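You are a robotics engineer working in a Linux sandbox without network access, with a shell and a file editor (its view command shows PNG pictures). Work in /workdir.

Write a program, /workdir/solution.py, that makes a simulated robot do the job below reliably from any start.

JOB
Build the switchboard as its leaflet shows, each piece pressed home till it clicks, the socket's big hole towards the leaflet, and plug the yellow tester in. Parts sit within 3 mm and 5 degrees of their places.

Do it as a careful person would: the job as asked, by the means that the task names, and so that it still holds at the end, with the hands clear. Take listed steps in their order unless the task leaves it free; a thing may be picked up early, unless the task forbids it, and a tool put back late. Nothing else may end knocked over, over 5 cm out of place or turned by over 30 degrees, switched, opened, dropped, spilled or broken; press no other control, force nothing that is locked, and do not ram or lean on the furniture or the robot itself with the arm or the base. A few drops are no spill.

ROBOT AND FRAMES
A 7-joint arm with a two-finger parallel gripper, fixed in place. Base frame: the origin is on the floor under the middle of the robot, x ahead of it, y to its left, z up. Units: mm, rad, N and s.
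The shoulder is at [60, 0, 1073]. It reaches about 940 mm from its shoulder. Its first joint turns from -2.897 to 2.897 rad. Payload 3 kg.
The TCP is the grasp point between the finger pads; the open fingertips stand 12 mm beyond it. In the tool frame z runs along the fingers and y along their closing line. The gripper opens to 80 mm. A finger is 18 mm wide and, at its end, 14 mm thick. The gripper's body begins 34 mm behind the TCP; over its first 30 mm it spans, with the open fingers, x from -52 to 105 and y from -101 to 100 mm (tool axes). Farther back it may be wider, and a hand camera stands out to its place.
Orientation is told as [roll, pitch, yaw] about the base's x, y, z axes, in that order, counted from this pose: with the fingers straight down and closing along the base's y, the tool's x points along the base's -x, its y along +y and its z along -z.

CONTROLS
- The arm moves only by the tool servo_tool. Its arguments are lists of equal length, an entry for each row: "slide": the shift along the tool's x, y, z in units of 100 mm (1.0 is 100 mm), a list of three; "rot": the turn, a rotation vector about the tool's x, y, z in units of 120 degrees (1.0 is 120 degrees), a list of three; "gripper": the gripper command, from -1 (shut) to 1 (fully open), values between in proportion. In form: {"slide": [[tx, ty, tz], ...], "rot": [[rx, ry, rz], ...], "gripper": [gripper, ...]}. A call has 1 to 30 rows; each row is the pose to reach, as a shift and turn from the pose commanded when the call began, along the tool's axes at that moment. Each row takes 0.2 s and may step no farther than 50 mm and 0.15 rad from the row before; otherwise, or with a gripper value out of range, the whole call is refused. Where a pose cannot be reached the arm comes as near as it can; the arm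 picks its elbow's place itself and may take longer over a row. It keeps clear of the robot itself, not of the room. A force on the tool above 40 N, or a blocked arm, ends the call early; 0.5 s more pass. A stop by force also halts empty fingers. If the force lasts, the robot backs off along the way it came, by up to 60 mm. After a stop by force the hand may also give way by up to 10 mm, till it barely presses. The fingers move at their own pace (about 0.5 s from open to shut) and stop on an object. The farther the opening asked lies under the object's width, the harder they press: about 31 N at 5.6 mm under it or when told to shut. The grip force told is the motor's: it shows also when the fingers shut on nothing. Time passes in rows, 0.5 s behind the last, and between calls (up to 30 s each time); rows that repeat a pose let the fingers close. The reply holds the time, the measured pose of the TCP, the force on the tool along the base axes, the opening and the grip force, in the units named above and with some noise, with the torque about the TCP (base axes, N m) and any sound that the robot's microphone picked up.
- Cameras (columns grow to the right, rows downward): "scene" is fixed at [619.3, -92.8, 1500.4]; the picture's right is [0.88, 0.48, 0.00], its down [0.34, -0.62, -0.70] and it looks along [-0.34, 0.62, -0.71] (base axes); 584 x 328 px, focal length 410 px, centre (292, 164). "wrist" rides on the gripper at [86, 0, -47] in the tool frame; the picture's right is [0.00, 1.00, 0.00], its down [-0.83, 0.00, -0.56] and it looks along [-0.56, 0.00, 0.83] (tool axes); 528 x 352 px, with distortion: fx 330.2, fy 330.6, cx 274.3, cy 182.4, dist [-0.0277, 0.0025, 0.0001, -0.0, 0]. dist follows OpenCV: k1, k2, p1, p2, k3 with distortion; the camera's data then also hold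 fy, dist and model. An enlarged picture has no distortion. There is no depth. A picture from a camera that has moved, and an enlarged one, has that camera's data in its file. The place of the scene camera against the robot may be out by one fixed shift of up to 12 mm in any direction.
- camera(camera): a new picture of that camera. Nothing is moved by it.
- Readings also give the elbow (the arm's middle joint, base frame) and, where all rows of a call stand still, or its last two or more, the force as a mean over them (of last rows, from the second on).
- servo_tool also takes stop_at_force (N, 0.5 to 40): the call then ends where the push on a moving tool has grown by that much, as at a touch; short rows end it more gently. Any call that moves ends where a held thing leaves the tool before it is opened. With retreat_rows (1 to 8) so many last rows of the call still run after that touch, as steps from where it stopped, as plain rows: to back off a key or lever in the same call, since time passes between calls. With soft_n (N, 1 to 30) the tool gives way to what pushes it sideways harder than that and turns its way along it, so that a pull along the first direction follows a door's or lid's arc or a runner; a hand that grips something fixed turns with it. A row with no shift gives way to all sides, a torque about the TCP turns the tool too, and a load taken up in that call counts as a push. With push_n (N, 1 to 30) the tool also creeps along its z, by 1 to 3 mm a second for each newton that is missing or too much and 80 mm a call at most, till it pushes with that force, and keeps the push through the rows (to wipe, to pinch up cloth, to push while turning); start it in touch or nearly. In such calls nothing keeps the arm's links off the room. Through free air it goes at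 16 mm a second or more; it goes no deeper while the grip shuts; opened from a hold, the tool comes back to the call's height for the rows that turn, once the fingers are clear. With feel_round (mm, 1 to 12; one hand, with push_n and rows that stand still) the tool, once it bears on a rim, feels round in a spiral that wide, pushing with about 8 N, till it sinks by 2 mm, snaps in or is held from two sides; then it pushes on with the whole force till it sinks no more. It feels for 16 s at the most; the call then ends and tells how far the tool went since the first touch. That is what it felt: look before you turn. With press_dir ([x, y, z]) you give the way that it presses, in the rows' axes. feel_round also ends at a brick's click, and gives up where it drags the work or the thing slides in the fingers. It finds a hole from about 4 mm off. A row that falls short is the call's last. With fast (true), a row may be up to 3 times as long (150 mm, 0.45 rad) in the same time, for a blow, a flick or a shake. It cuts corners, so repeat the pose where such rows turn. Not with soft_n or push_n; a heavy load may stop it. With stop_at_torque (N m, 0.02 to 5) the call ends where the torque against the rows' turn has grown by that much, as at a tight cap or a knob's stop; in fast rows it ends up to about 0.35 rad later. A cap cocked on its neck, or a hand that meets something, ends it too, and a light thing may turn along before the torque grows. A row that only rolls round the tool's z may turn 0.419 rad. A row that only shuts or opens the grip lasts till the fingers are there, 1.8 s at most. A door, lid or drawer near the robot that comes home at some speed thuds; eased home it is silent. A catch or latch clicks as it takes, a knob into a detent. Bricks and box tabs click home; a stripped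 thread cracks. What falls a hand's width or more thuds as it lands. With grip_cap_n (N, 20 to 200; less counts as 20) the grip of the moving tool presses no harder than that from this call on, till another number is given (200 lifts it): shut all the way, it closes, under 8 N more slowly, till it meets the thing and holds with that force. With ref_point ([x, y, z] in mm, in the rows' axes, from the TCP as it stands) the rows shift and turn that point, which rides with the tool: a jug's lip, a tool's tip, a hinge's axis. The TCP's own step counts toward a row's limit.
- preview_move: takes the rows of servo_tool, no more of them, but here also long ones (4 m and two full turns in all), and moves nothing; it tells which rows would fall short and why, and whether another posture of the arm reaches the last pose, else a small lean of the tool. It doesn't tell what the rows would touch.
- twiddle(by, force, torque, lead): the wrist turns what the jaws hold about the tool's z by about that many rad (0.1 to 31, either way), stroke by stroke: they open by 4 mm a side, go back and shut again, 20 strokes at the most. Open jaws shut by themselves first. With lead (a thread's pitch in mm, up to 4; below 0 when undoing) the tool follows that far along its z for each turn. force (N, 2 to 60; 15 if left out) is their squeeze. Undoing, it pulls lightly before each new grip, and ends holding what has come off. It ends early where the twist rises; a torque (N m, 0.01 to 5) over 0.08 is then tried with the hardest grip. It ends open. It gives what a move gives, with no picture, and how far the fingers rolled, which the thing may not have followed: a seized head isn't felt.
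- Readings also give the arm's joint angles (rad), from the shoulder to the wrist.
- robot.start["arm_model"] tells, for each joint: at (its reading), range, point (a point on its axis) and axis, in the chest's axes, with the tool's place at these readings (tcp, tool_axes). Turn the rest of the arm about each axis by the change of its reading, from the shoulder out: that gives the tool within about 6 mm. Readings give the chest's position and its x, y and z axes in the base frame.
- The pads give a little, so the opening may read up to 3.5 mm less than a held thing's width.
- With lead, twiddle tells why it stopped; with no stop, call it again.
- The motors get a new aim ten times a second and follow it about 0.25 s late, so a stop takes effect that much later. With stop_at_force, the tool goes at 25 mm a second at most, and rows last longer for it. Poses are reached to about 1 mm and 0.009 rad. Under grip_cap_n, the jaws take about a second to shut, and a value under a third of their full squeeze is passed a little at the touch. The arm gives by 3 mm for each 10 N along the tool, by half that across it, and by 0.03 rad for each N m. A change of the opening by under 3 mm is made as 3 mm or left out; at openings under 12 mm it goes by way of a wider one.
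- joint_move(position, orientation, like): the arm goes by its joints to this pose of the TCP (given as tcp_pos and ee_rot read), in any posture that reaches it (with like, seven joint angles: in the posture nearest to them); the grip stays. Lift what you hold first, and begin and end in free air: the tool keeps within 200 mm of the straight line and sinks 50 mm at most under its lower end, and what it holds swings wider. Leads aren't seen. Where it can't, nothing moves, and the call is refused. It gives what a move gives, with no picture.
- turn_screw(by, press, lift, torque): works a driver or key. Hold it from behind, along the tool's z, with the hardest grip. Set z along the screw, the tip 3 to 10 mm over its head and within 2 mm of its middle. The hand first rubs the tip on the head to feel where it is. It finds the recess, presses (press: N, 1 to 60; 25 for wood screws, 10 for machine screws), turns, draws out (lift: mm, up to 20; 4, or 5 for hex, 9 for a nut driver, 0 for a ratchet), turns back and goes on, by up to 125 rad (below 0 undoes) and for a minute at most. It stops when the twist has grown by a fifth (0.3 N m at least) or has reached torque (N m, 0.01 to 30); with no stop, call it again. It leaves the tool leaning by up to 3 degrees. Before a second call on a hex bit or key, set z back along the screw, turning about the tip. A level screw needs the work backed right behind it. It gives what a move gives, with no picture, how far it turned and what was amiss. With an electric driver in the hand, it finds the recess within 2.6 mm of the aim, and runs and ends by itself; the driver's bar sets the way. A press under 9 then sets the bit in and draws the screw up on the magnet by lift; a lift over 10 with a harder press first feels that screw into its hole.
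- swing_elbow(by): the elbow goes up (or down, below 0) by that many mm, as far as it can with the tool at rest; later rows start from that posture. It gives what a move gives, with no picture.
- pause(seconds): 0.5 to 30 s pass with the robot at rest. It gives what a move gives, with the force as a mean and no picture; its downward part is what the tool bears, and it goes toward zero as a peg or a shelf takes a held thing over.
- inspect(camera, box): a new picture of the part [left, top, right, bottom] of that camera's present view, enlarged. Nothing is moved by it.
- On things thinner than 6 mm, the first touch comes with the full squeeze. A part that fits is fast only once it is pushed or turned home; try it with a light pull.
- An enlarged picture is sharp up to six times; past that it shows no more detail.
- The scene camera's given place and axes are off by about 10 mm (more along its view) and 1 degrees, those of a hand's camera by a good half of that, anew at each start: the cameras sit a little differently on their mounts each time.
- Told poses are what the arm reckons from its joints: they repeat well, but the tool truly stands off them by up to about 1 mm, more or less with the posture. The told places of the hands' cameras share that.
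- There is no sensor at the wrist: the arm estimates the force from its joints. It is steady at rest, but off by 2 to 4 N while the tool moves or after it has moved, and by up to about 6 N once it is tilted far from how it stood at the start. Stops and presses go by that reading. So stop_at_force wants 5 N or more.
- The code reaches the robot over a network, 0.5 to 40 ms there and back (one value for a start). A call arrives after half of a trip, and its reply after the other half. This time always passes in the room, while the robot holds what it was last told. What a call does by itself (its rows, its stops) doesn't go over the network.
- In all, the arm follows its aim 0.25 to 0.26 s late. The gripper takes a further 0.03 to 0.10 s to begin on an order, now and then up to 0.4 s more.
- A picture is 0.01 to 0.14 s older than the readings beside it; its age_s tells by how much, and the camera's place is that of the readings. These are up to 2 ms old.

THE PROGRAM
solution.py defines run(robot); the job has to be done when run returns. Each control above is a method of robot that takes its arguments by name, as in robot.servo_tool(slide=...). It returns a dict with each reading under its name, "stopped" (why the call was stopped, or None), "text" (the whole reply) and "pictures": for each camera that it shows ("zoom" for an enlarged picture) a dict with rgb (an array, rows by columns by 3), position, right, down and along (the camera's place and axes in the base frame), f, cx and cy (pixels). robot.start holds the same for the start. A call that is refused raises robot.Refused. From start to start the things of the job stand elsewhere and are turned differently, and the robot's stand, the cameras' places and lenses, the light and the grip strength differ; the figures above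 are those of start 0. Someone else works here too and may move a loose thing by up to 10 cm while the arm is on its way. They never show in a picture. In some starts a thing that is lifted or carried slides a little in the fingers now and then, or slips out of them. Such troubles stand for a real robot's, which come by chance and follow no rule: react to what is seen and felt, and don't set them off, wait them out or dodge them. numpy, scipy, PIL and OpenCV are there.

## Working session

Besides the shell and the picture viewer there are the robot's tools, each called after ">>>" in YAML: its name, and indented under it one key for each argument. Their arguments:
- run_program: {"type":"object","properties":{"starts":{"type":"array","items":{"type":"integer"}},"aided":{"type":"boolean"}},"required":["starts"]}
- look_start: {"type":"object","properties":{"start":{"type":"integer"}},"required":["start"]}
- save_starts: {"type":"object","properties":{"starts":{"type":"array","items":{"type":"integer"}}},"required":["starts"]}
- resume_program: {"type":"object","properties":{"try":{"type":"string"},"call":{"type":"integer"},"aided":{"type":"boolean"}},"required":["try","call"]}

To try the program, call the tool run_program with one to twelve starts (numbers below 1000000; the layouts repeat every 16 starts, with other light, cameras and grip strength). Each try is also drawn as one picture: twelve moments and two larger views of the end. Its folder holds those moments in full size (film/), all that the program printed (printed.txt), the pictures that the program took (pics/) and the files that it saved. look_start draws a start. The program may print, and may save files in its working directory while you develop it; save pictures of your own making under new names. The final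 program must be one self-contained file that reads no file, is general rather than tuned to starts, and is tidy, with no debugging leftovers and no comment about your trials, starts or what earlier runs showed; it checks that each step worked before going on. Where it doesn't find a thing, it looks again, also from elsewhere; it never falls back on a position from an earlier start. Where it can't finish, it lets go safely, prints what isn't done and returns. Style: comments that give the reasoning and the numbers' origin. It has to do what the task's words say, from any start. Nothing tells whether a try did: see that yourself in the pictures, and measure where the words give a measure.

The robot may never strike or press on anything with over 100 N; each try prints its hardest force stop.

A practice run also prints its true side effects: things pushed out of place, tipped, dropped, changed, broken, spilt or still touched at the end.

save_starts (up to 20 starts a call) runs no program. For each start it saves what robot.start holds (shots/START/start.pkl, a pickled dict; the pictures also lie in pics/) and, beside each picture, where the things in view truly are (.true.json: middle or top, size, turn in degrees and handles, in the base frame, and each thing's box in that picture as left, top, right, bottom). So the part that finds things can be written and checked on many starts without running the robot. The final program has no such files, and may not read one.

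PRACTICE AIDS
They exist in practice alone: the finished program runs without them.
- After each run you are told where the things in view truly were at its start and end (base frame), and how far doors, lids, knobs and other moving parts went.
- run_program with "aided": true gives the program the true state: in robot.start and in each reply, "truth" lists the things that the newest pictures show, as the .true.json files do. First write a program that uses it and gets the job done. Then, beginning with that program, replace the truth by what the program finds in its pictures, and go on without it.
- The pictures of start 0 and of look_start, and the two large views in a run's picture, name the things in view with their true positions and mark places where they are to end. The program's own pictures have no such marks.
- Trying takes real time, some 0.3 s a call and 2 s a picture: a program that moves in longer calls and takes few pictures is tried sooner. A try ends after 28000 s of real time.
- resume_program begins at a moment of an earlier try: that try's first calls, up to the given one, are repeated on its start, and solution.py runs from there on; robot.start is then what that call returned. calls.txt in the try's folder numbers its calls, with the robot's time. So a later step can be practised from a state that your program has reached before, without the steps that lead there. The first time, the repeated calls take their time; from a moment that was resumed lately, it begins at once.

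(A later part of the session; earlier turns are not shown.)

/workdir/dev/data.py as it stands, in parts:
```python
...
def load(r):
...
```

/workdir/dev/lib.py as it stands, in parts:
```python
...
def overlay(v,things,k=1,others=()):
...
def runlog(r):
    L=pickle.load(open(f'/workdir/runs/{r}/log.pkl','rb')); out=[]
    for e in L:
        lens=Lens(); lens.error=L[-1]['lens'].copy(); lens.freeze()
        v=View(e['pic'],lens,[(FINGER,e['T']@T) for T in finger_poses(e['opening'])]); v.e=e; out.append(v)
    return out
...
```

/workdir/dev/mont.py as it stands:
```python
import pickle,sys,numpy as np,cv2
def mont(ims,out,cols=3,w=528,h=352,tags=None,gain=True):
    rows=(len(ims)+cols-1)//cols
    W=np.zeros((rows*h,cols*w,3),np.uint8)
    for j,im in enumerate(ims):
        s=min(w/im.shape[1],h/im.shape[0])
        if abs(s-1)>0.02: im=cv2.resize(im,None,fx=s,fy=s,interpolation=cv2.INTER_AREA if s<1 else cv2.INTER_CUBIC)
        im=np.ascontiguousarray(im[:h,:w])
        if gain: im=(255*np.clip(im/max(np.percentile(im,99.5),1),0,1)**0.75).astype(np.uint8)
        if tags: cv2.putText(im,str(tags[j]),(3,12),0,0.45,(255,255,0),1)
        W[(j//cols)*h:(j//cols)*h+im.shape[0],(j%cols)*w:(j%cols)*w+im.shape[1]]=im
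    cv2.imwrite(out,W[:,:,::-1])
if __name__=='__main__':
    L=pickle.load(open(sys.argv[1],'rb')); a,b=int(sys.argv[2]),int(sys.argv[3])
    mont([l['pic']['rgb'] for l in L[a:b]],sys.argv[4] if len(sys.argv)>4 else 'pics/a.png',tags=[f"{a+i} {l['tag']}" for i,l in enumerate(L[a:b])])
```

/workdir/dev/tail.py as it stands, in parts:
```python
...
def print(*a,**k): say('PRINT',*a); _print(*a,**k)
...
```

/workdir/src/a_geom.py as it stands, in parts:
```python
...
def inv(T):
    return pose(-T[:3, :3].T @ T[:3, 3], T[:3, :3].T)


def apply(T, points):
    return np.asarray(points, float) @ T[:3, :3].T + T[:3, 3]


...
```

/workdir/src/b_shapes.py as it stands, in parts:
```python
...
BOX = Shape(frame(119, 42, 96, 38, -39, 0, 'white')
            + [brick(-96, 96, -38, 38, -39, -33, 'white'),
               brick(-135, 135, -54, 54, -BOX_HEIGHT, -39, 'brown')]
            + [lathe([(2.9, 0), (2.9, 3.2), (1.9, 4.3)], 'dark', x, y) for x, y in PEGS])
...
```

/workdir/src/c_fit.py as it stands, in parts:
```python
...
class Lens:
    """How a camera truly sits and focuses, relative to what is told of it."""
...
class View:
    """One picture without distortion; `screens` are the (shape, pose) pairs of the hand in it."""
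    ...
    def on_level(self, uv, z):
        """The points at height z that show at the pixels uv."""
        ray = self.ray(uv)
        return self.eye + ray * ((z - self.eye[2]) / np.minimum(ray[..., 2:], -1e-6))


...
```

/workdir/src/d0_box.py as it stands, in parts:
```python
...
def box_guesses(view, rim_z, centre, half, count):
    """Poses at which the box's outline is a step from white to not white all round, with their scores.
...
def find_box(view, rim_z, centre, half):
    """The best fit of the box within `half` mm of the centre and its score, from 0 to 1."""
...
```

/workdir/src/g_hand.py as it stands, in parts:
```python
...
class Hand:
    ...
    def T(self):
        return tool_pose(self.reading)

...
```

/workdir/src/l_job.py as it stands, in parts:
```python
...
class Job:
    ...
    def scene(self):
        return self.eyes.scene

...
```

```bash
cd /workdir; cat runs/017_start46/verbose.txt | cut -c1-150 | grep -v -- "--- state"
```

```text
40 p11  examine tester [ 104. -167.   22.] tilt 89 0.5mm 2.2d
51 p14  examine circuit breaker [  20. -227.   11.] tilt 85 0.4mm 1.2d
51 p14 MAP missing []
51 p14 PICK grid [-224.  -77.   17.] tilt 0 x w48 l0 d5 o52
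55 p15  confirm 0.5mm 0.1d sup 0.91 share 0.75 
62 p15  w 46.9
62 p15 MOUNT
70 p16  inhand [1. 0. 0.] [-0.1 -0.3  0.6] sup 0.81 [ 0.4 -0.5  0.2] 0.67
74 p16  feel short [-0.2  0.5  2.6] STOP
75 p16  HEARD  snap
76 p16  press ['soft_n'] [ 0.   0.  -2.3] z 12.9 clicks 1
78 p16 PICK first light switch [ 66. -84.  10.] tilt 83 z w34 l14 d13 o48
86 p17  confirm 0.5mm 0.9d sup 0.65 share 0.60 
93 p17  w 34.6
93 p17 LAY [-120. -194.   10.]
97 p18  inhand [ 0.2 -0.  -0.6] [ 0.4 -0.3 -0.8] sup 0.63
101 p18  feel short [ 0.1 -0.1  2. ] STOP
103 p18 PICK first light switch [-105. -185.   11.] tilt 86 y w45 l-14 d16 o59
107 p19  confirm 1.6mm 1.6d sup 0.82 share 0.53 
114 p19  w 44.4
114 p19 LAY [-106. -188.    2.]
119 p20  inhand [0.1 0.  0.3] [-0.1  0.9  0.4] sup 0.80
123 p20  feel short [-0.3 -0.6  1.6] STOP
125 p20 PICK first light switch [-106. -189.   18.] tilt 0 y w45 l0 d6.5 o59
130 p21  confirm 0.5mm 0.4d sup 0.71 share 0.71 
137 p21  w 43.8
137 p21 MOUNT
147 p22  inhand [-0.4  0.   0. ] [0.2 1.3 0.2] sup 0.65 [0.4 0.  0.2] 0.86
151 p22  feel short [-0.1 -0.2 13.8] STOP
152 p22  HEARD  snap
152 p22  STOPPED stopped in row 8: it sank and bears again, or is held from two sides; the commanded pose is now the measured one
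153 p22  press ['feel_round'] [  0.    0.3 -12.5] z 21.0 clicks 2
155 p22 PICK second light switch [-184.   89.   17.] tilt 0 y w45 l-7 d6.5 o59
159 p23  confirm 0.8mm 1.4d sup 0.70 share 0.63 
163 p23  w 43.8
163 p23 MOUNT
171 p24  inhand [-0.   0.  -0.8] [0.3 1.1 0. ] sup 0.70 [-0.   0.1  0.2] 0.82
175 p24  feel short [-0.2  0.5 13.7] STOP
176 p24  HEARD  snap
176 p24  STOPPED stopped in row 8: it sank and bears again, or is held from two sides; the commanded pose is now the measured one
177 p24  press ['feel_round'] [  0.5  -0.2 -12.1] z 21.6 clicks 3
179 p24 PICK socket [ 23. 111.  15.] tilt 0 x w45 l-7 d13 o59
182 p25  confirm 0.4mm 0.2d sup 0.92 share 0.77 
189 p25  w 44.4
189 p25 LAY [-105. -185.   -0.]
191 p25  HEARD  thud
191 p25  STOPPED the held thing left the tool; the commanded pose is now the measured one
191 p25 PRINT Looking again: a move was stopped: the held thing left the tool; the commanded pose is now the measured one
191 p25 BACKOUT
221 p34  examine tester [ 104. -167.   21.] tilt 89 4.5mm 137.4d
232 p37  examine circuit breaker [  20. -227.   11.] tilt 85 0.3mm 0.7d
232 p37 MAP missing []
232 p37 PICK socket [  9. 106.  15.] tilt 1 x w45 l0 d13 o59
238 p38  confirm 0.5mm 0.7d sup 0.91 share 0.83 
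245 p38  w 44.4
245 p38 LAY [-135. -245.   -0.]
250 p39  inhand [0.4 0.  0.1] [ 0.  -0.5  0.3] sup 0.83
254 p39  feel short [-0.4 -0.2  2.2] STOP
256 p39 PICK bell button [-46.  82.  10.] tilt 85 z w34 l0 d10 o48
262 p40  confirm 0.7mm 0.4d sup 0.72 share 0.78 
269 p40  w 33.2
269 p40 LAY [  30. -146.   10.]
274 p41  inhand [ 0.3 -0.  -0.4] [ 0.9 -0.6 -1. ] sup 0.72
278 p41  feel short [-0.1  0.1  2. ] STOP
280 p41 PICK bell button [  15. -155.   11.] tilt 86 y w45 l-20 d16 o59
285 p42  confirm 2.1mm 1.1d sup 0.84 share 0.78 
292 p42  w 44.4
292 p42 LAY [ 199. -214.    2.]
298 p43  inhand [ 1. -0.  0.] [ 0.2  2.4 -0.4] sup 0.76
302 p43  feel short [ 0.7 -0.6  2.1] STOP
304 p43 PICK bell button [ 199. -214.   18.] tilt 0 y w45 l0 d6.5 o59
309 p44  confirm 1.5mm 0.4d sup 0.77 share 0.82 
316 p44  w 44.1
316 p44 MOUNT
324 p45  inhand [-0.6  0.   0.3] [-0.3 -0.4 -0.1] sup 0.75 [0.2 0.1 0.2] 0.84
328 p45  feel short [ 0.7 -0.1 21.1] STOP
329 p45  HEARD  snap
329 p45  STOPPED stopped in row 8: it sank and bears again, or is held from two sides; the commanded pose is now the measured one
330 p45  press ['feel_round'] [ -0.4   1.3 -21. ] z 19.6 clicks 4
332 p45 PICK circuit breaker [  20. -227.   11.] tilt 85 y w45 l-14 d19 o59
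337 p46  confirm 1.1mm 0.7d sup 0.84 share -0.01 
344 p46  w 44.4
344 p46 LAY [  11. -216.    2.]
349 p47  inhand [ 0.5  0.  -1.5] [-0.2 -4.9 -0.1] sup 0.82
349 p47 PRINT Looking again: the circuit breaker has turned too far in the fingers
349 p47 BACKOUT
357 p47  feel short [-0.1  0.1  4.1] STOP
391 p56  examine tester [ 104. -167.   22.] tilt 89 5.3mm 142.9d
403 p59  examine circuit breaker [ 195. -215.   11.] tilt 86 0.5mm 0.3d
403 p59 MAP missing []
403 p59 PICK circuit breaker [ 195. -215.   11.] tilt 86 y w45 l-14 d19 o59
410 p60  confirm 1.1mm 0.6d sup 0.80 share 0.13 
417 p60  w 44.4
417 p60 LAY [ 198. -216.    2.]
426 p61  inhand [ 0.2 -0.  -1.3] [-0.3 -4.2 -0.4] sup 0.78
426 p61 PRINT Looking again: the circuit breaker has turned too far in the fingers
426 p61 BACKOUT
434 p61  feel short [0.3 0.2 3.9] STOP
470 p70  examine tester [ 104. -167.   21.] tilt 89 0.2mm 3.0d
480 p73  examine circuit breaker [ 266. -490.   33.] tilt 154 78.1mm 177.2d
480 p73 MAP missing []
480 p73 PRINT Looking again: there is no way to take the circuit breaker
480 p73 BACKOUT
514 p82  examine tester [ 104. -167.   22.] tilt 89 0.4mm 0.8d
527 p85  examine circuit breaker [  75. -244.   11.] tilt 85 0.6mm 0.8d
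527 p85 MAP missing []
527 p85 PICK circuit breaker [  75. -244.   11.] tilt 85 y w45 l-14 d16 o59
534 p86  confirm 1.0mm 0.9d sup 0.83 share 0.08 
541 p86  w 44.4
541 p86 LAY [  72. -247.    2.]
546 p87  inhand [-0.2  0.  -0.6] [-0.  -2.9  0.5] sup 0.83
550 p87  feel short [-0.3  0.1  0.4] STOP
552 p87 PICK circuit breaker [  72. -247.   18.] tilt 0 y w45 l0 d6.5 o59
557 p88  confirm 2.1mm 0.3d sup 0.84 share 0.55 
564 p88  w 44.1
564 p88 MOUNT
574 p89  inhand [0.9 0.  0.1] [ 0.5  0.1 -0.1] sup 0.80 [ 0.2 -0.1  0.2] 0.78
578 p89  feel short [0.5 0.3 8.4] STOP
579 p89  HEARD  snap
580 p89  press ['soft_n'] [-0.3 -0.1 -7.7] z 19.5 clicks 5
582 p89 PICK pilot lamp [ -46. -102.   11.] tilt 86 y w45 l-20 d19 o59
587 p90  confirm 0.9mm 0.4d sup 0.85 share 0.91 
594 p90  w 44.4
594 p90 LAY [ -18. -157.    2.]
599 p91  inhand [-0.2  0.  -0.3] [-0.2  1.1  0. ] sup 0.83
603 p91  feel short [-0.7  0.5  1.1] STOP
605 p91 PICK pilot lamp [ -19. -158.   17.] tilt 0 y w45 l0 d6.5 o59
610 p92  confirm 1.0mm 0.2d sup 0.82 share 0.86 
617 p92  w 44.1
617 p92 MOUNT
627 p93  inhand [-0.3  0.   0.2] [ 0.5 -0.1  0. ] sup 0.81 [0.2 0.2 0.2] 0.77
631 p93  feel short [ 0.8 -0.3 21.4] STOP
632 p93  HEARD  snap
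632 p93  STOPPED stopped in row 8: it sank and bears again, or is held from two sides; the commanded pose is now the measured one
633 p93  press ['feel_round'] [ -0.3   0.6 -20.4] z 20.5 clicks 6
635 p93 PICK power switch [-45. 146.   9.] tilt 86 y w42 l46 d13 o56
641 p94  confirm 0.4mm 0.6d sup 0.70 share 0.86 
648 p94  w 43.8
648 p94 LAY [ -42. -157.    2.]
656 p95  inhand [ 1.7  0.  -1.7] [ 0.1 -0.1  0.1] sup 0.81
660 p95  feel short [-0.   0.2  2.7] STOP
662 p95 PICK power switch [ -42. -157.   18.] tilt 0 y w45 l0 d6.5 o59
667 p96  confirm 1.3mm 0.4d sup 0.76 share 0.87 
674 p96  w 43.8
674 p96 MOUNT
682 p97  inhand [-0.3  0.   0.1] [-0.1  0.7 -0.1] sup 0.73 [0.4 0.1 0.2] 0.75
686 p97  feel short [ 0.4  0.2 14.9] STOP
687 p97  HEARD  snap
687 p97  STOPPED stopped in row 8: it sank and bears again, or is held from two sides; the commanded pose is now the measured one
688 p97  press ['feel_round'] [ -0.1   0.  -13.6] z 20.8 clicks 7
690 p97 PICK socket [-135. -244.   18.] tilt 4 y w45 l0 d6.5 o59
695 p98  confirm 2.8mm 3.4d sup 0.93 share 0.88 
702 p98  w 44.8
702 p98 MOUNT
712 p99  inhand [0.1 0.  0.2] [ 0.2  0.6 -0.1] sup 0.83 [0.2 0.1 0.2] 0.87
717 p99  HEARD  snap
718 p99  press ['soft_n'] [-0.2 -0.3 -1.3] z 20.3 clicks 8
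720 p99 PICK cover [251.  -8.   9.] tilt 4 y w22 l0 d5.5 o28
725 p100  confirm 1.2mm 1.3d sup 0.80 share 0.85 
732 p100  w 12.6
732 p100 PRINT Looking again: the cover is not properly in the fingers
732 p100 BACKOUT
733 p100  STOPPED stopped in row 1: the held thing left the tool; the commanded pose is now the measured one
733 p100  feel short [ -0.5   0.5 -45.1] STOP
765 p109  examine tester [ 104. -167.   21.] tilt 89 0.1mm 4.3d
765 p109 MAP missing []
765 p109 PICK cover [246.  -4.   8.] tilt 5 y w22 l0 d5.5 o28
769 p110  confirm 1.0mm 0.4d sup 0.74 share 0.78 
776 p110  w 21.7
776 p110 MOUNT
785 p111  inhand [ 0.9 -0.  -0. ] [ 0.8  0.1 -0.1] sup 0.78 [ 0.2 -0.1  0.1] 0.62
791 p111 PRESS cover
798 p111  HEARD  snap
799 p111  press [] [-0.2  0.1 -1.2] z 25.2 clicks 9
800 p111 PICK tester [ 104. -167.   21.] tilt 89 x w42 l50 d14 o56
805 p112  confirm 0.2mm 1.2d sup 0.65 share 0.79 
812 p112  w 41.6
812 p112 MOUNT
825 p113  inhand [ 1.4 -0.  -0.8] [ 0.  -2.1  0.3] sup 0.74 [-0.7 -0.3  0.5] 0.66
829 p113  feel short [ 1.   0.2 16.4] STOP
830 p113  HEARD  snap
830 p113  STOPPED stopped in row 8: it sank and bears again, or is held from two sides; the commanded pose is now the measured one
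831 p113  press ['feel_round'] [  2.6  -0.1 -14.2] z 34.5 clicks 10
833 p113 PRESS tester
847 p113  press [] [ 0.3  0.  -0.3] z 55.4 clicks 10
848 p113 BACKOUT
849 p113 PRINT The switchboard is built.
```

```bash
cd /workdir; dmesg 2>/dev/null | grep -i -E "oom|killed" | tail -12; ls runs/017_start33; cat runs/017_start35/verbose.txt | cut -c1-150 | grep -v -- "--- state"; cat src/d0_box.py src/d1_colour.py
```

```text
ov_011.jpg
ov_012.jpg
ov_013.jpg
ov_014.jpg
ov_015.jpg
ov_016.jpg
ov_017.jpg
ov_026.jpg
ov_029.jpg
ov_032.jpg
ov_035.jpg
ov_036.jpg
ov_037.jpg
ov_038.jpg
ov_039.jpg
ov_040.jpg
ov_041.jpg
ov_044.jpg
ov_045.jpg
ov_046.jpg
ov_049.jpg
ov_050.jpg
ov_051.jpg
ov_054.jpg
ov_055.jpg
ov_056.jpg
ov_059.jpg
ov_060.jpg
ov_061.jpg
ov_070.jpg
ov_079.jpg
ov_091.jpg
ov_094.jpg
pics
printed.txt
solution.py
49 p11  examine tester [136. 129.  21.] tilt 27 1.2mm 3.1d
62 p14  examine second light switch [ -17. -117.   11.] tilt 85 0.7mm 1.0d
62 p14 MAP missing []
62 p14 PICK circuit breaker [-77. 130.  10.] tilt 87 y w42 l30 d10 o56
70 p15  confirm 0.7mm 0.5d sup 0.73 share 0.73 
77 p15  w 40.9
77 p15 LAY [-125. -201.   10.]
83 p16  inhand [-0.9  0.  -0.7] [ 0.  -5.5  0. ] sup 0.57
86 p16  feel short [-0.3  0.4  2.5] STOP
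88 p16 PICK grid [-212.  -27.   17.] tilt 0 x w48 l0 d5 o52
96 p17  confirm 0.8mm 0.1d sup 0.91 share 0.82 
103 p17  w 47.0
103 p17 MOUNT
111 p18  inhand [-0.1  0.  -0. ] [-0.2 -0.4  0. ] sup 0.81 [-0.1 -0.6  0.2] 0.64
116 p18  HEARD  snap
117 p18  press ['soft_n'] [-0.6  0.4 -1.6] z 13.1 clicks 1
119 p18 PICK first light switch [ 129. -187.   11.] tilt 83 y w45 l-14 d19 o59
126 p19  confirm 1.5mm 2.9d sup 0.77 share 0.68 
133 p19  w 44.4
133 p19 LAY [ 102. -216.    2.]
137 p20  inhand [ 0.1 -0.  -1.1] [-0.2 -5.8 -0.1] sup 0.61
137 p20 PRINT Looking again: the first light switch has turned too far in the fingers
137 p20 BACKOUT
142 p20  feel short [0.4 0.3 4.6] STOP
182 p29  examine tester [137. 128.  22.] tilt 28 1.4mm 2.6d
182 p29 MAP missing []
182 p29 PICK first light switch [  45. -184.   10.] tilt 83 y w45 l-26 d19 o59
186 p30  confirm 2.4mm 3.3d sup 0.82 share 0.58 
193 p30  w 44.4
193 p30 LAY [  42. -183.    2.]
197 p31  inhand [-0.3  0.  -1.6] [ 0.3 -9.5 -0.2] sup 0.72
197 p31 PRINT Looking again: the first light switch has turned too far in the fingers
197 p31 BACKOUT
199 p31  STOPPED the held thing left the tool; the commanded pose is now the measured one
199 p31 PRINT Looking again: a move was stopped: the held thing left the tool; the commanded pose is now the measured one
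199 p31 BACKOUT
237 p40  examine tester [136. 128.  22.] tilt 27 26.2mm 170.2d
250 p43  examine first light switch [  56. -226.   19.] tilt 179 2.0mm 4.6d
250 p43 MAP missing []
250 p43 PICK power switch [ -27. -224.   10.] tilt 83 y w45 l-14 d19 o59
256 p44  confirm 1.6mm 1.6d sup 0.77 share 0.90 
263 p44  w 44.4
263 p44 LAY [ -47. -248.    2.]
268 p45  inhand [-0.1  0.  -2.4] [  0.4 -15.5   0. ] sup 0.71
268 p45 PRINT Looking again: the power switch has turned too far in the fingers
268 p45 BACKOUT
273 p45  feel short [ 0.3 -0.2  7.7] STOP
313 p54  examine tester [137. 128.  21.] tilt 28 1.7mm 2.3d
313 p54 MAP missing []
313 p54 PRINT Looking again: there is no way to take the first light switch
313 p54 BACKOUT
357 p63  examine tester [137. 128.  22.] tilt 28 0.5mm 1.9d
370 p66  examine first light switch [  56. -226.   19.] tilt 180 0.7mm 1.9d
377 p69  examine LOST circuit breaker
377 p69 MAP missing ['circuit breaker']
377 p69 PRINT Looking again: there is no way to take the first light switch
377 p69 BACKOUT
378 p69 PRINT Not done: first light switch, second light switch, bell button, circuit breaker, pilot lamp, power switch, socket, cover, tester
# ======================================================================
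# Finding the box, with no colour calibration yet
# ======================================================================
def level_map(view, image, T, xs, ys):
    """The image (one of the view's size) laid onto the plane z = 0 of T, and where it has data."""
    H = np.array([[view.f, 0, view.centre[0]], [0, view.f, view.centre[1]], [0, 0, 1]]) @ (inv(view.T) @ T)[:3]
    u, v, w = (h[0] * xs + h[1] * ys[:, None] + h[3] for h in H)
    u, v = (u / np.maximum(w, 1)).astype(np.float32), (v / np.maximum(w, 1)).astype(np.float32)
    valid = (w > 1) & (u >= 0) & (v >= 0) & (u <= view.size[0] - 1) & (v <= view.size[1] - 1)
    return cv2.remap(image, u, v, cv2.INTER_LINEAR, borderMode=cv2.BORDER_REPLICATE), valid


def whiteness(rgb):
    """High on the bright, neutral box; low on the warm, darker table, whatever the colour cast."""
    log = np.log(rgb + 8)
    return (log[..., 2] - log[..., 0] + 0.4 * log[..., 1]).astype(np.float32)


def box_guesses(view, rim_z, centre, half, count):
    """Poses at which the box's outline is a step from white to not white all round, with their scores.

    A side that faces the camera ends at the wall's foot, any other at the rim.
    """
    cell, found = 3.5, []
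    xs = np.arange(-half, half, cell)
    white = whiteness(view.smooth)
    for yaw in deg(np.arange(0, 180, 3)):
        T = pose((*centre[:2], rim_z)) @ turn('z', yaw)
        eye = apply(inv(T), view.eye)
        levels = [level_map(view, white, raised(T, dz), xs, xs) for dz in (0, -39)]
        pieces = []
        # In cells the box's half sizes are 34 (along x, axis 1) and 12 (along y, axis 0).
        for axis, reach, places in ((0, 12, (-22, 0, 22)), (1, 34, (0,))):
            strips = [np.where(valid, cv2.blur(flat, (21, 1) if axis == 0 else (1, 21)), np.nan) for flat, valid in levels]
            for sign in (1, -1):
                steps = [np.roll(s, -sign * (reach - 1), axis) - np.roll(s, -sign * (reach + 1), axis) for s in strips]
                facing = sign * (eye[1 - axis] - np.expand_dims(xs, 1 - axis)) > reach * cell
                step = np.nan_to_num(np.clip(np.where(facing, steps[1], steps[0]), -0.2, 0.45), nan=0.1)
                pieces += [np.roll(step, k, 1 - axis) for k in places]
        flat = levels[0][0]
        patchy = np.sqrt(np.maximum(cv2.blur(flat ** 2, (64, 20)) - cv2.blur(flat, (64, 20)) ** 2, 0))
        score = (np.mean(pieces, 0) - 0.5 * patchy).astype(np.float32)
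        peaks = (score == cv2.dilate(score, np.ones((15, 15)))) & (score > 0.12)
        found += [(score[i, j], T @ shift(xs[j], xs[i])) for i, j in zip(*np.nonzero(peaks))]
    guesses = []
    for score, T in sorted(found, key=lambda f: -f[0]):
        if len(guesses) < count and all(apart(T, other)[0] > 40 for _, other in guesses):
            guesses.append((score, T))
    return guesses


def find_box(view, rim_z, centre, half):
    """The best fit of the box within `half` mm of the centre and its score, from 0 to 1."""
    best, best_score = None, 0.0
    for outline, T in box_guesses(view, rim_z, centre, half, 3):
        if T[:2, 1] @ T[:2, 3] < 0:         # the leaflet stands on the side away from the robot
            T = T @ turn('z', np.pi)
        fit = Fit(BOX, T, (20, 20, 10, 0.01, 0.01, 0.1))
        fit_edges([fit], [view], (5, 3, 2))
        score = outline / 0.45 * min(fit.support / 0.5, 1)
        if score > best_score:
            best, best_score = fit.T, score
    return best, best_score


def peg_pixel(view, guess):
    """Where a dark dot with white all round shows within 22 mm of the guessed point, or None."""
    xs = np.arange(-32, 32.1, 0.5)
    grey, valid = level_map(view, view.smooth.mean(2), pose(guess), xs, xs)
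    grey = cv2.GaussianBlur(grey, (0, 0), 2)
    around = np.min([np.roll(grey, (int(round(y)), int(round(x))), (0, 1)) for x, y, _ in ring(13, 0)], axis=0)
    dot = (around - grey) * (np.hypot(xs, xs[:, None]) < 22) * ndimage.binary_erosion(valid, iterations=14)
    if dot.max() < 0.2 * np.percentile(grey, 90):
        return None
    blobs = ndimage.label(dot > 0.5 * dot.max())[0]
    i, j = ndimage.center_of_mass(blobs == blobs.flat[dot.argmax()])
    return view.project(guess + [xs[0] + 0.5 * j, xs[0] + 0.5 * i, 0])


def calibrate(views, guess, lens):
    """The box's pose and the hand camera's mount, from views of the box from several sides.

    The box's many parallel edges allow false fits a few mm apart, so its two pegs come first.
    The views are taken in one by one, so that each new one is already predicted well.
    """
    x, sightings = np.r_[guess[:3, 3], heading(guess[:3, 0]), lens.error], []
    first, spread = x.copy(), np.r_[20, 20, 20, 0.05, lens.spread]

    def box(x):
        return pose(x[:3]) @ turn('z', x[3])

    def misfit(x):
        lens.error = x[4:].copy()
        return np.concatenate([(view.project(apply(box(x), peg)) - uv) / 0.7 for view, peg, uv in sightings]
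                              + [(x - first) / spread])

    for view, peg in itertools.product(views, [(*peg, 2.0) for peg in PEGS]):
        uv = peg_pixel(view, apply(box(x), peg))
        if uv is not None:
            sightings.append((view, peg, uv))
            x = least_squares(misfit, x, loss='soft_l1', x_scale=spread).x
            lens.error = x[4:].copy()
    fit = Fit(BOX, box(x), (20, 20, 20, 0.002, 0.002, 0.1))
    fit_edges([fit], views, (2.5, 1.5, 0.8, 0.8), lens=lens)
    return fit


# ======================================================================
# Colours
# ======================================================================
# Measured against the box's white: log(R/G), log(B/G), log brightness, and the spreads of
# saturation, hue and brightness. Shade moves the brightness a lot and the hue hardly at all.
MATERIALS = {'table': (0.14, -0.22, -0.75, 0.045, 0.022, 0.55), 'wood': (0.27, -0.36, -0.95, 0.06, 0.03, 0.5),
             'brown': (0.26, -0.14, -0.95, 0.07, 0.035, 0.4), 'dark': (-0.03, 0.055, -1.15, 0.055, 0.025, 0.4),
             'white': (0.004, -0.01, -0.15, 0.03, 0.022, 0.33), 'blue': (-0.37, 0.48, -0.9, 0.19, 0.08, 0.5),
             'green': (-0.58, -0.4, -0.8, 0.22, 0.09, 0.5), 'red': (0.95, -0.12, -0.9, 0.26, 0.13, 0.5),
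             'yellow': (0.21, -1.05, -0.6, 0.28, 0.06, 0.5), 'orange': (0.54, -0.66, -1.0, 0.2, 0.08, 0.4)}
# Small features take on some of the colour round them.
BLENDS = {'brass': ('yellow', 'orange', 'wood'), 'glass': ('red', 'orange')}
LABEL = {name: k for k, name in enumerate([*MATERIALS, *BLENDS, 'hole'])}
NOTHING = 255


def box_white(views, board):
    """The colour of the box's rim in this light and to this camera."""
    spots = apply(board, [(x, y, 0) for x in (-113, -101, 101, 113) for y in (-30, -15, 34)])
    samples = []
    for view in views:
        u, v = view.project(spots[view.shows(spots, 2) & ~hidden(spots, view.eye, view.screens)]).round().astype(int).T
        samples.append(view.smooth[v, u])
    return np.median(np.vstack(samples), axis=0)


def classify(view, white):
    """Note on the view how likely each pixel is to show each material."""
    rgb = view.smooth / white.astype(np.float32)
    log, light = np.log(rgb + 0.03), np.log(rgb.mean(2) + 0.03)
    red, blue = log[..., 0] - log[..., 1], log[..., 2] - log[..., 1]
    odds = []
    for a, b, l, saturation, hue, brightness in MATERIALS.values():
        cos, sin = unit(np.array([a, b])).tolist()
        gap = ((((red - a) * cos + (blue - b) * sin) / saturation) ** 2
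               + (((blue - b) * cos - (red - a) * sin) / hue) ** 2 + ((light - l) / brightness) ** 2)
        odds.append((1 + gap / 6) ** -4.5 / np.sqrt(saturation * hue * brightness))    # long tails
    odds = np.array(odds, np.float32)
    odds /= odds.sum(0)
    # A hole is whatever is much darker than its surroundings.
    hole = np.clip((cv2.dilate(light, np.ones((9, 9))) - light - 0.2) * 2, 0, 1)
    blends = [sum(odds[LABEL[name]] for name in names) for names in BLENDS.values()]
    view.odds = [*odds, *blends, np.maximum(hole, odds[LABEL['dark']])]
    view.covered = cv2.dilate(np.uint8(labels(view, view.screens) != NOTHING), np.ones((13, 13))) > 0
    return view


def paint(image, shape, eye, pixels):
    """Draw the shape's labels as seen from the eye; `pixels` maps the shape's points to the image's.

    All shapes are stacked along their z, which gives the order of drawing.
    """
    patches = [(s.corners, s.colour) for s in shape.solids]
    for corners, colour in patches + shape.marks if eye[2] > shape.middle[2] else patches[::-1]:
        outline = cv2.convexHull(np.round(pixels(corners) * 16).clip(-1e6, 1e6).astype(np.int32))
        cv2.fillConvexPoly(image, outline, LABEL[colour], shift=4)
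    return image


def labels(view, things):
    """The picture that the (shape, pose) pairs would give, as labels."""
    image = np.full(view.rgb.shape[:2], NOTHING, np.uint8)
    for shape, T in things:
        if (apply(inv(view.T) @ T, shape.corners)[:, 2] > 5).all():
            paint(image, shape, apply(inv(T), view.eye), lambda points: view.project(apply(T, points)))
    return image


class Evidence:
    """What a view says for each colour, from -1 to 1, once the known things are accounted for."""
    # Strong colours are rarely there by chance, so they count more.
    WEIGHT = np.array([{'blue': 2, 'green': 2, 'red': 2, 'orange': 4, 'glass': 4}.get(name, 1) for name in LABEL],
                      np.float32)

    def __init__(self, view, known):
        self.view, self.known = view, known
        self.behind = [labels(view, [thing]) for thing in known]
        self.taken = np.any([image != NOTHING for image in self.behind], axis=0)
        self.maps = {}

    def of(self, label):
        if label not in self.maps:
            expected = cv2.dilate(np.uint8(np.any([image == label for image in self.behind], axis=0)), np.ones((3, 3)))
            weights = 2 * self.view.odds[label] - 1
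            self.maps[label] = np.where(expected, np.minimum(weights, 0), weights) * ~self.view.covered
        return self.maps[label]

    def weigh(self, shape, T):
        """Evidence (mm2) that the shape is at this pose, and the most there could be."""
        image = labels(self.view, [(shape, T)])
        v, u = np.nonzero((image != NOTHING) & ~self.view.covered)
        stride = len(u) // 1500 + 1
        v, u = v[::stride], u[::stride]
        middle = apply(T, shape.middle)
        front = hidden(self.view.on_level(np.column_stack([u, v]), middle[2]), self.view.eye, self.known)
        v, u = v[~front], u[~front]
        own, area = image[v, u], stride / self.view.scale(middle) ** 2
        total = sum(self.WEIGHT[k] * self.of(k)[v[own == k], u[own == k]].sum() for k in np.unique(own))
        return total * area, self.WEIGHT[own].sum() * area
```

View /workdir/runs/017_start37/film.png

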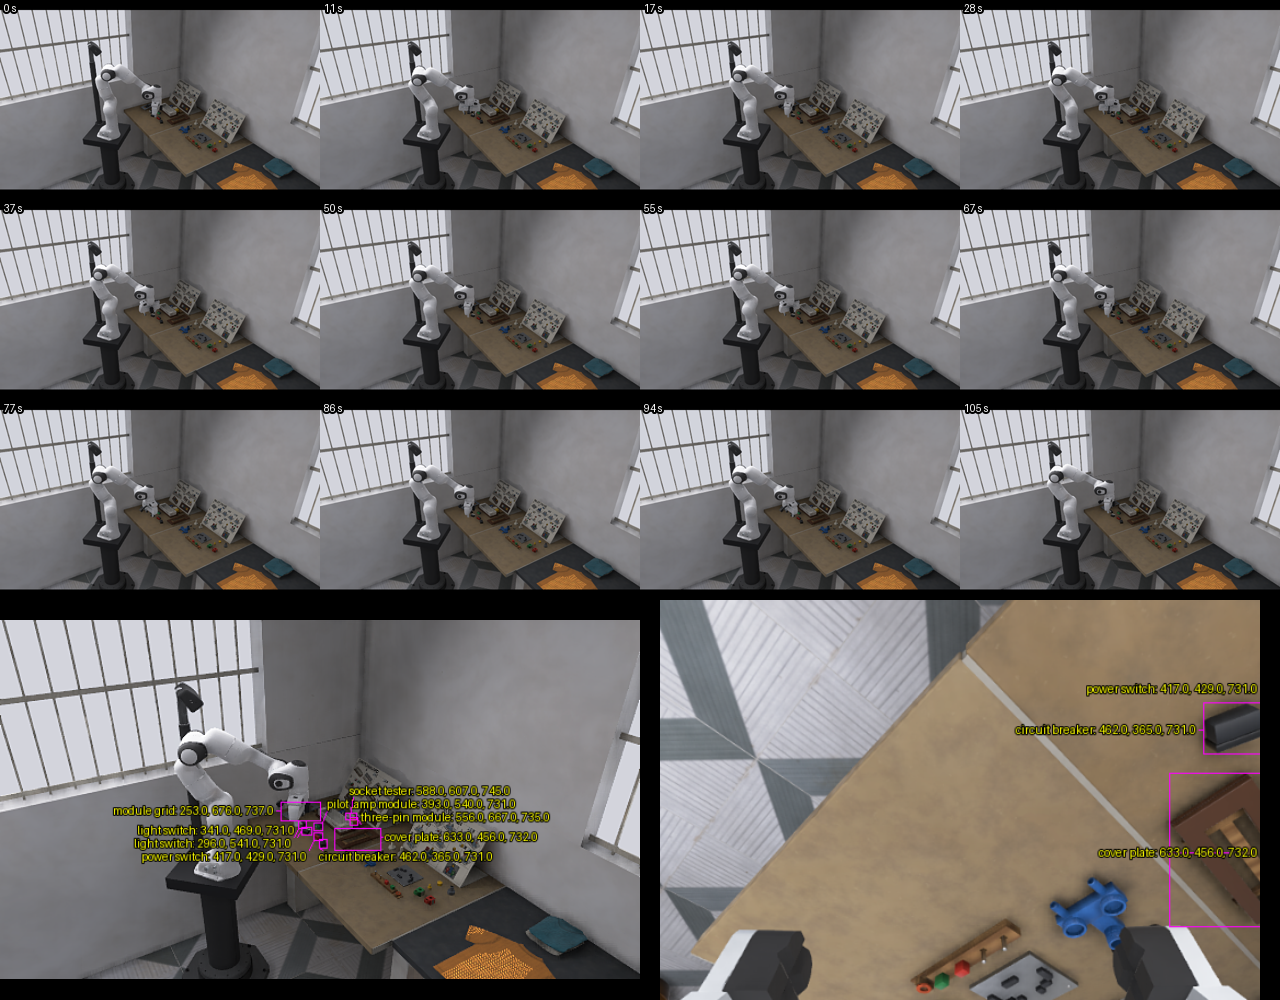

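```bash
cd /workdir; ls runs/017_start37/pics | head -8; dev/e <<'EOF'
from lib import *
L=runlog('017_start35')
for k in (19,20,30,31,44,45):
    e=L[k].e; T=e['things'][0][1]; print(k,e['tag'],'part tilt',np.degrees(np.arccos(T[2,2])).round(1),'tool slant',np.degrees(np.arccos(-e['T'][2,2])).round(1),'part z in tool',(inv(e['T'])@T)[:3,2].round(2),'flange mid in tool',apply(inv(e['T'])@T,(0,0,26.85)).round(1), 'up in tool',e['T'][2,:3].round(2))
ims=[cv2.imread('runs/017_start35/ov_%03d.jpg'%k) for k in (44,45,31)]
a=cv2.imread('runs/017_start37/pics/000_scene.png'); b=cv2.imread(sorted(glob.glob('runs/017_start37/pics/*scene.png'))[3])
top=np.hstack([cv2.resize(x,(792,445)) for x in (a,b)])
cv2.imwrite('/tmp/a.png',np.vstack([top,np.hstack(ims)]))
EOF
sed -n 250,275p runs/017_start35/calls.txt | cut -c1-200
```

```text
000_scene.json
000_scene.png
000_wrist.json
000_wrist.png
002_scene.json
002_scene.png
003_wrist.json
003_wrist.png
19 confirm part tilt 85.5 tool slant 13.9 part z in tool [ 0.95  0.01 -0.32] flange mid in tool [12.5  0.4 50.2] up in tool [-0.24 -0.01 -0.97]
20 hand part tilt 17.8 tool slant 59.8 part z in tool [ 0.98 -0.01 -0.21] flange mid in tool [ 1.6 -0.1  6.4] up in tool [ 0.86 -0.01 -0.5 ]
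30 confirm part tilt 86.0 tool slant 25.9 part z in tool [ 0.87  0.01 -0.5 ] flange mid in tool [21.1  0.4 46.8] up in tool [-0.44  0.   -0.9 ]
31 hand part tilt 21.7 tool slant 47.6 part z in tool [ 0.94  0.   -0.35] flange mid in tool [ 2.9 -0.   6.7] up in tool [ 0.74  0.01 -0.67]
44 confirm part tilt 83.9 tool slant 14.0 part z in tool [ 0.94  0.02 -0.34] flange mid in tool [11.5  0.3 49.9] up in tool [-0.24 -0.   -0.97]
45 hand part tilt 27.6 tool slant 57.8 part z in tool [ 1.    0.01 -0.08] flange mid in tool [1.4 0.  5.9] up in tool [ 0.85  0.   -0.53]
250 435.7 s inspect
251 441.8 s servo_tool
252 443.6 s joint_move
253 445.6 s joint_move
254 447.3 s joint_move
255 449.0 s joint_move
256 449.2 s inspect
257 451.0 s servo_tool
258 451.9 s servo_tool
259 452.8 s servo_tool
260 453.6 s servo_tool
261 456.9 s servo_tool
262 457.9 s servo_tool
263 460.0 s servo_tool
264 461.8 s joint_move
265 463.3 s joint_move
266 464.9 s joint_move
267 466.6 s joint_move
268 466.8 s inspect
269 469.8 s servo_tool
270 471.9 s joint_move
271 473.4 s joint_move
272 474.9 s joint_move
273 480.1 s servo_tool
274 481.2 s servo_tool
275 482.8 s servo_tool
```

View /tmp/a.png

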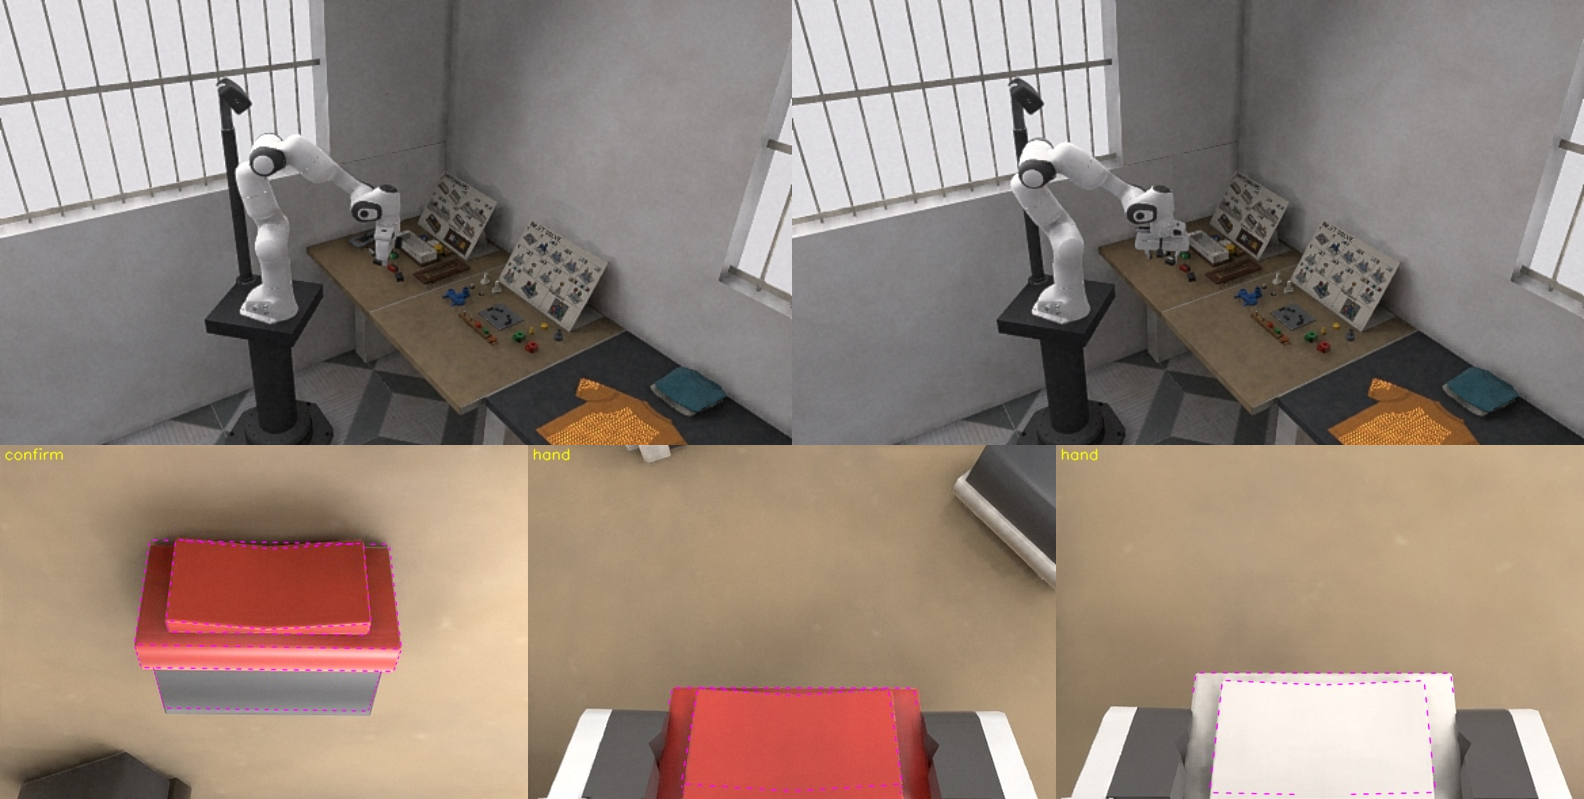

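```bash
cd /workdir; dev/e <<'EOF'
from lib import *
from PIL import Image
import truth
fs=sorted(glob.glob('runs/017_start37/pics/*.png'))[:10]; ims=[]
for f in fs:
    d=json.load(open(f[:-4]+'.json')); d=d.get('camera',d) if not isinstance(d.get('camera'),str) else d
    d['rgb']=np.array(Image.open(f).convert('RGB')); v=View(d,Lens())
    c=v.on_level(v.centre,769.5); g=box_guesses(v,769.5,c,450,3); T,s=find_box(v,769.5,c,450)
    print(f[-13:],c.round(),[(round(float(a),2),b[:2,3].round()) for a,b in g],round(s,2),'' if T is None else T[:3,3].round())
    if 'wrist' in f: ims.append(overlay(v,[] if T is None else [(BOX,T)]))
cv2.imwrite('/tmp/a.png',np.vstack([np.hstack(ims[:3]),np.hstack(ims[2:5])])[...,::-1])
EOF
cat dev/t_box.py dev/truth.py
```

```text
000_scene.png [341. 701. 770.] [(0.19, array([-186.,  645.])), (0.18, array([-55., 468.])), (0.18, array([-184.,  700.]))] 0.09 [-181.  646.  769.]
000_wrist.png [560. 120. 770.] [(0.19, array([493., -63.])), (0.18, array([458., 218.])), (0.17, array([ 563., -128.]))] 0.2 [456. 215. 770.]
002_scene.png [341. 701. 770.] [(0.19, array([-178.,  783.])), (0.18, array([-55., 475.])), (0.18, array([-44., 430.]))] 0.08 [-60. 474. 771.]
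003_wrist.png [463.  31. 770.] [(0.16, array([11., 55.])), (0.16, array([507., 162.])), (0.16, array([12., 14.]))] 0.09 [509. 160. 765.]
005_scene.png [341. 701. 770.] [(0.19, array([-180.,  780.])), (0.18, array([-55., 475.])), (0.17, array([-183.,  728.]))] 0.08 [-181.  731.  770.]
006_wrist.png [463. 170. 770.] [(0.15, array([510., 150.])), (0.15, array([275., 133.])), (0.15, array([498., -85.]))] 0.21 [503. -83. 766.]
008_scene.png [341. 701. 770.] [(0.19, array([-183.,  728.])), (0.18, array([-183.,  673.])), (0.17, array([-62., 545.]))] 0.06 [-185.  726.  769.]
009_wrist.png [390. 189. 770.] [(0.16, array([511., 139.])), (0.16, array([ 38., 373.])), (0.15, array([469., 216.]))] 0.15 [515. 140. 765.]
011_scene.png [341. 701. 770.] [(0.19, array([-178.,  783.])), (0.18, array([-55., 475.])), (0.18, array([-44., 433.]))] 0.08 [-57. 479. 770.]
012_wrist.png [496. 100. 770.] [(0.15, array([506., 152.])), (0.14, array([ 210., -150.])), (0.14, array([ 239., -180.]))] 0.12 [506. 153. 767.]
from lib import *
import time
BX={0:(410,613),1:(670,95),2:(720,145),3:(640,-360),4:(670,195),5:(460,610),6:(720,145),7:(670,295),8:(720,295),9:(720,95),10:(770,145),11:(490,545),12:(670,245),13:(670,295),14:(670,195),15:(410,610)}
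cam=sys.argv[1]
for i in range(56):
    s=pickle.load(open(f'shots/{i}/start.pkl','rb')); v=View(s['pictures'][cam],Lens())
    c=v.on_level(v.centre,770)
    t=time.time(); f,sc=find_box(v,770,c,450)
    if f is None: print(i,'none',end=' | ' if i%2==0 else '\n'); continue
    e=np.linalg.norm(f.T[:2,3]-BX[i%16])
    print(i,f.T[:3,3].round(),round(np.degrees(heading(f.T[:3,0]))),round(f.support,2),round(sc,2),'OK ' if e<45 else 'BAD',round(time.time()-t,1),end=' | ' if i%2==0 else '\n')
import json,glob
def things(s):
    out=[];seen=set()
    for f in sorted(glob.glob(f'/workdir/shots/{s}/pics/*.true.json')):
        for t in json.load(open(f))['things']:
            k=(t['name'],tuple(t.get('centre',t.get('top',[0]))))
            if k not in seen: seen.add(k); out.append(t)
    return out
def all_things(L):
    out=[];seen=set()
    for s in range(L%16,56,16):
        for t in things(s):
            k=(t['name'],tuple(t.get('centre',t.get('top',[0]))))
            if k not in seen: seen.add(k); out.append(t)
    return out
```

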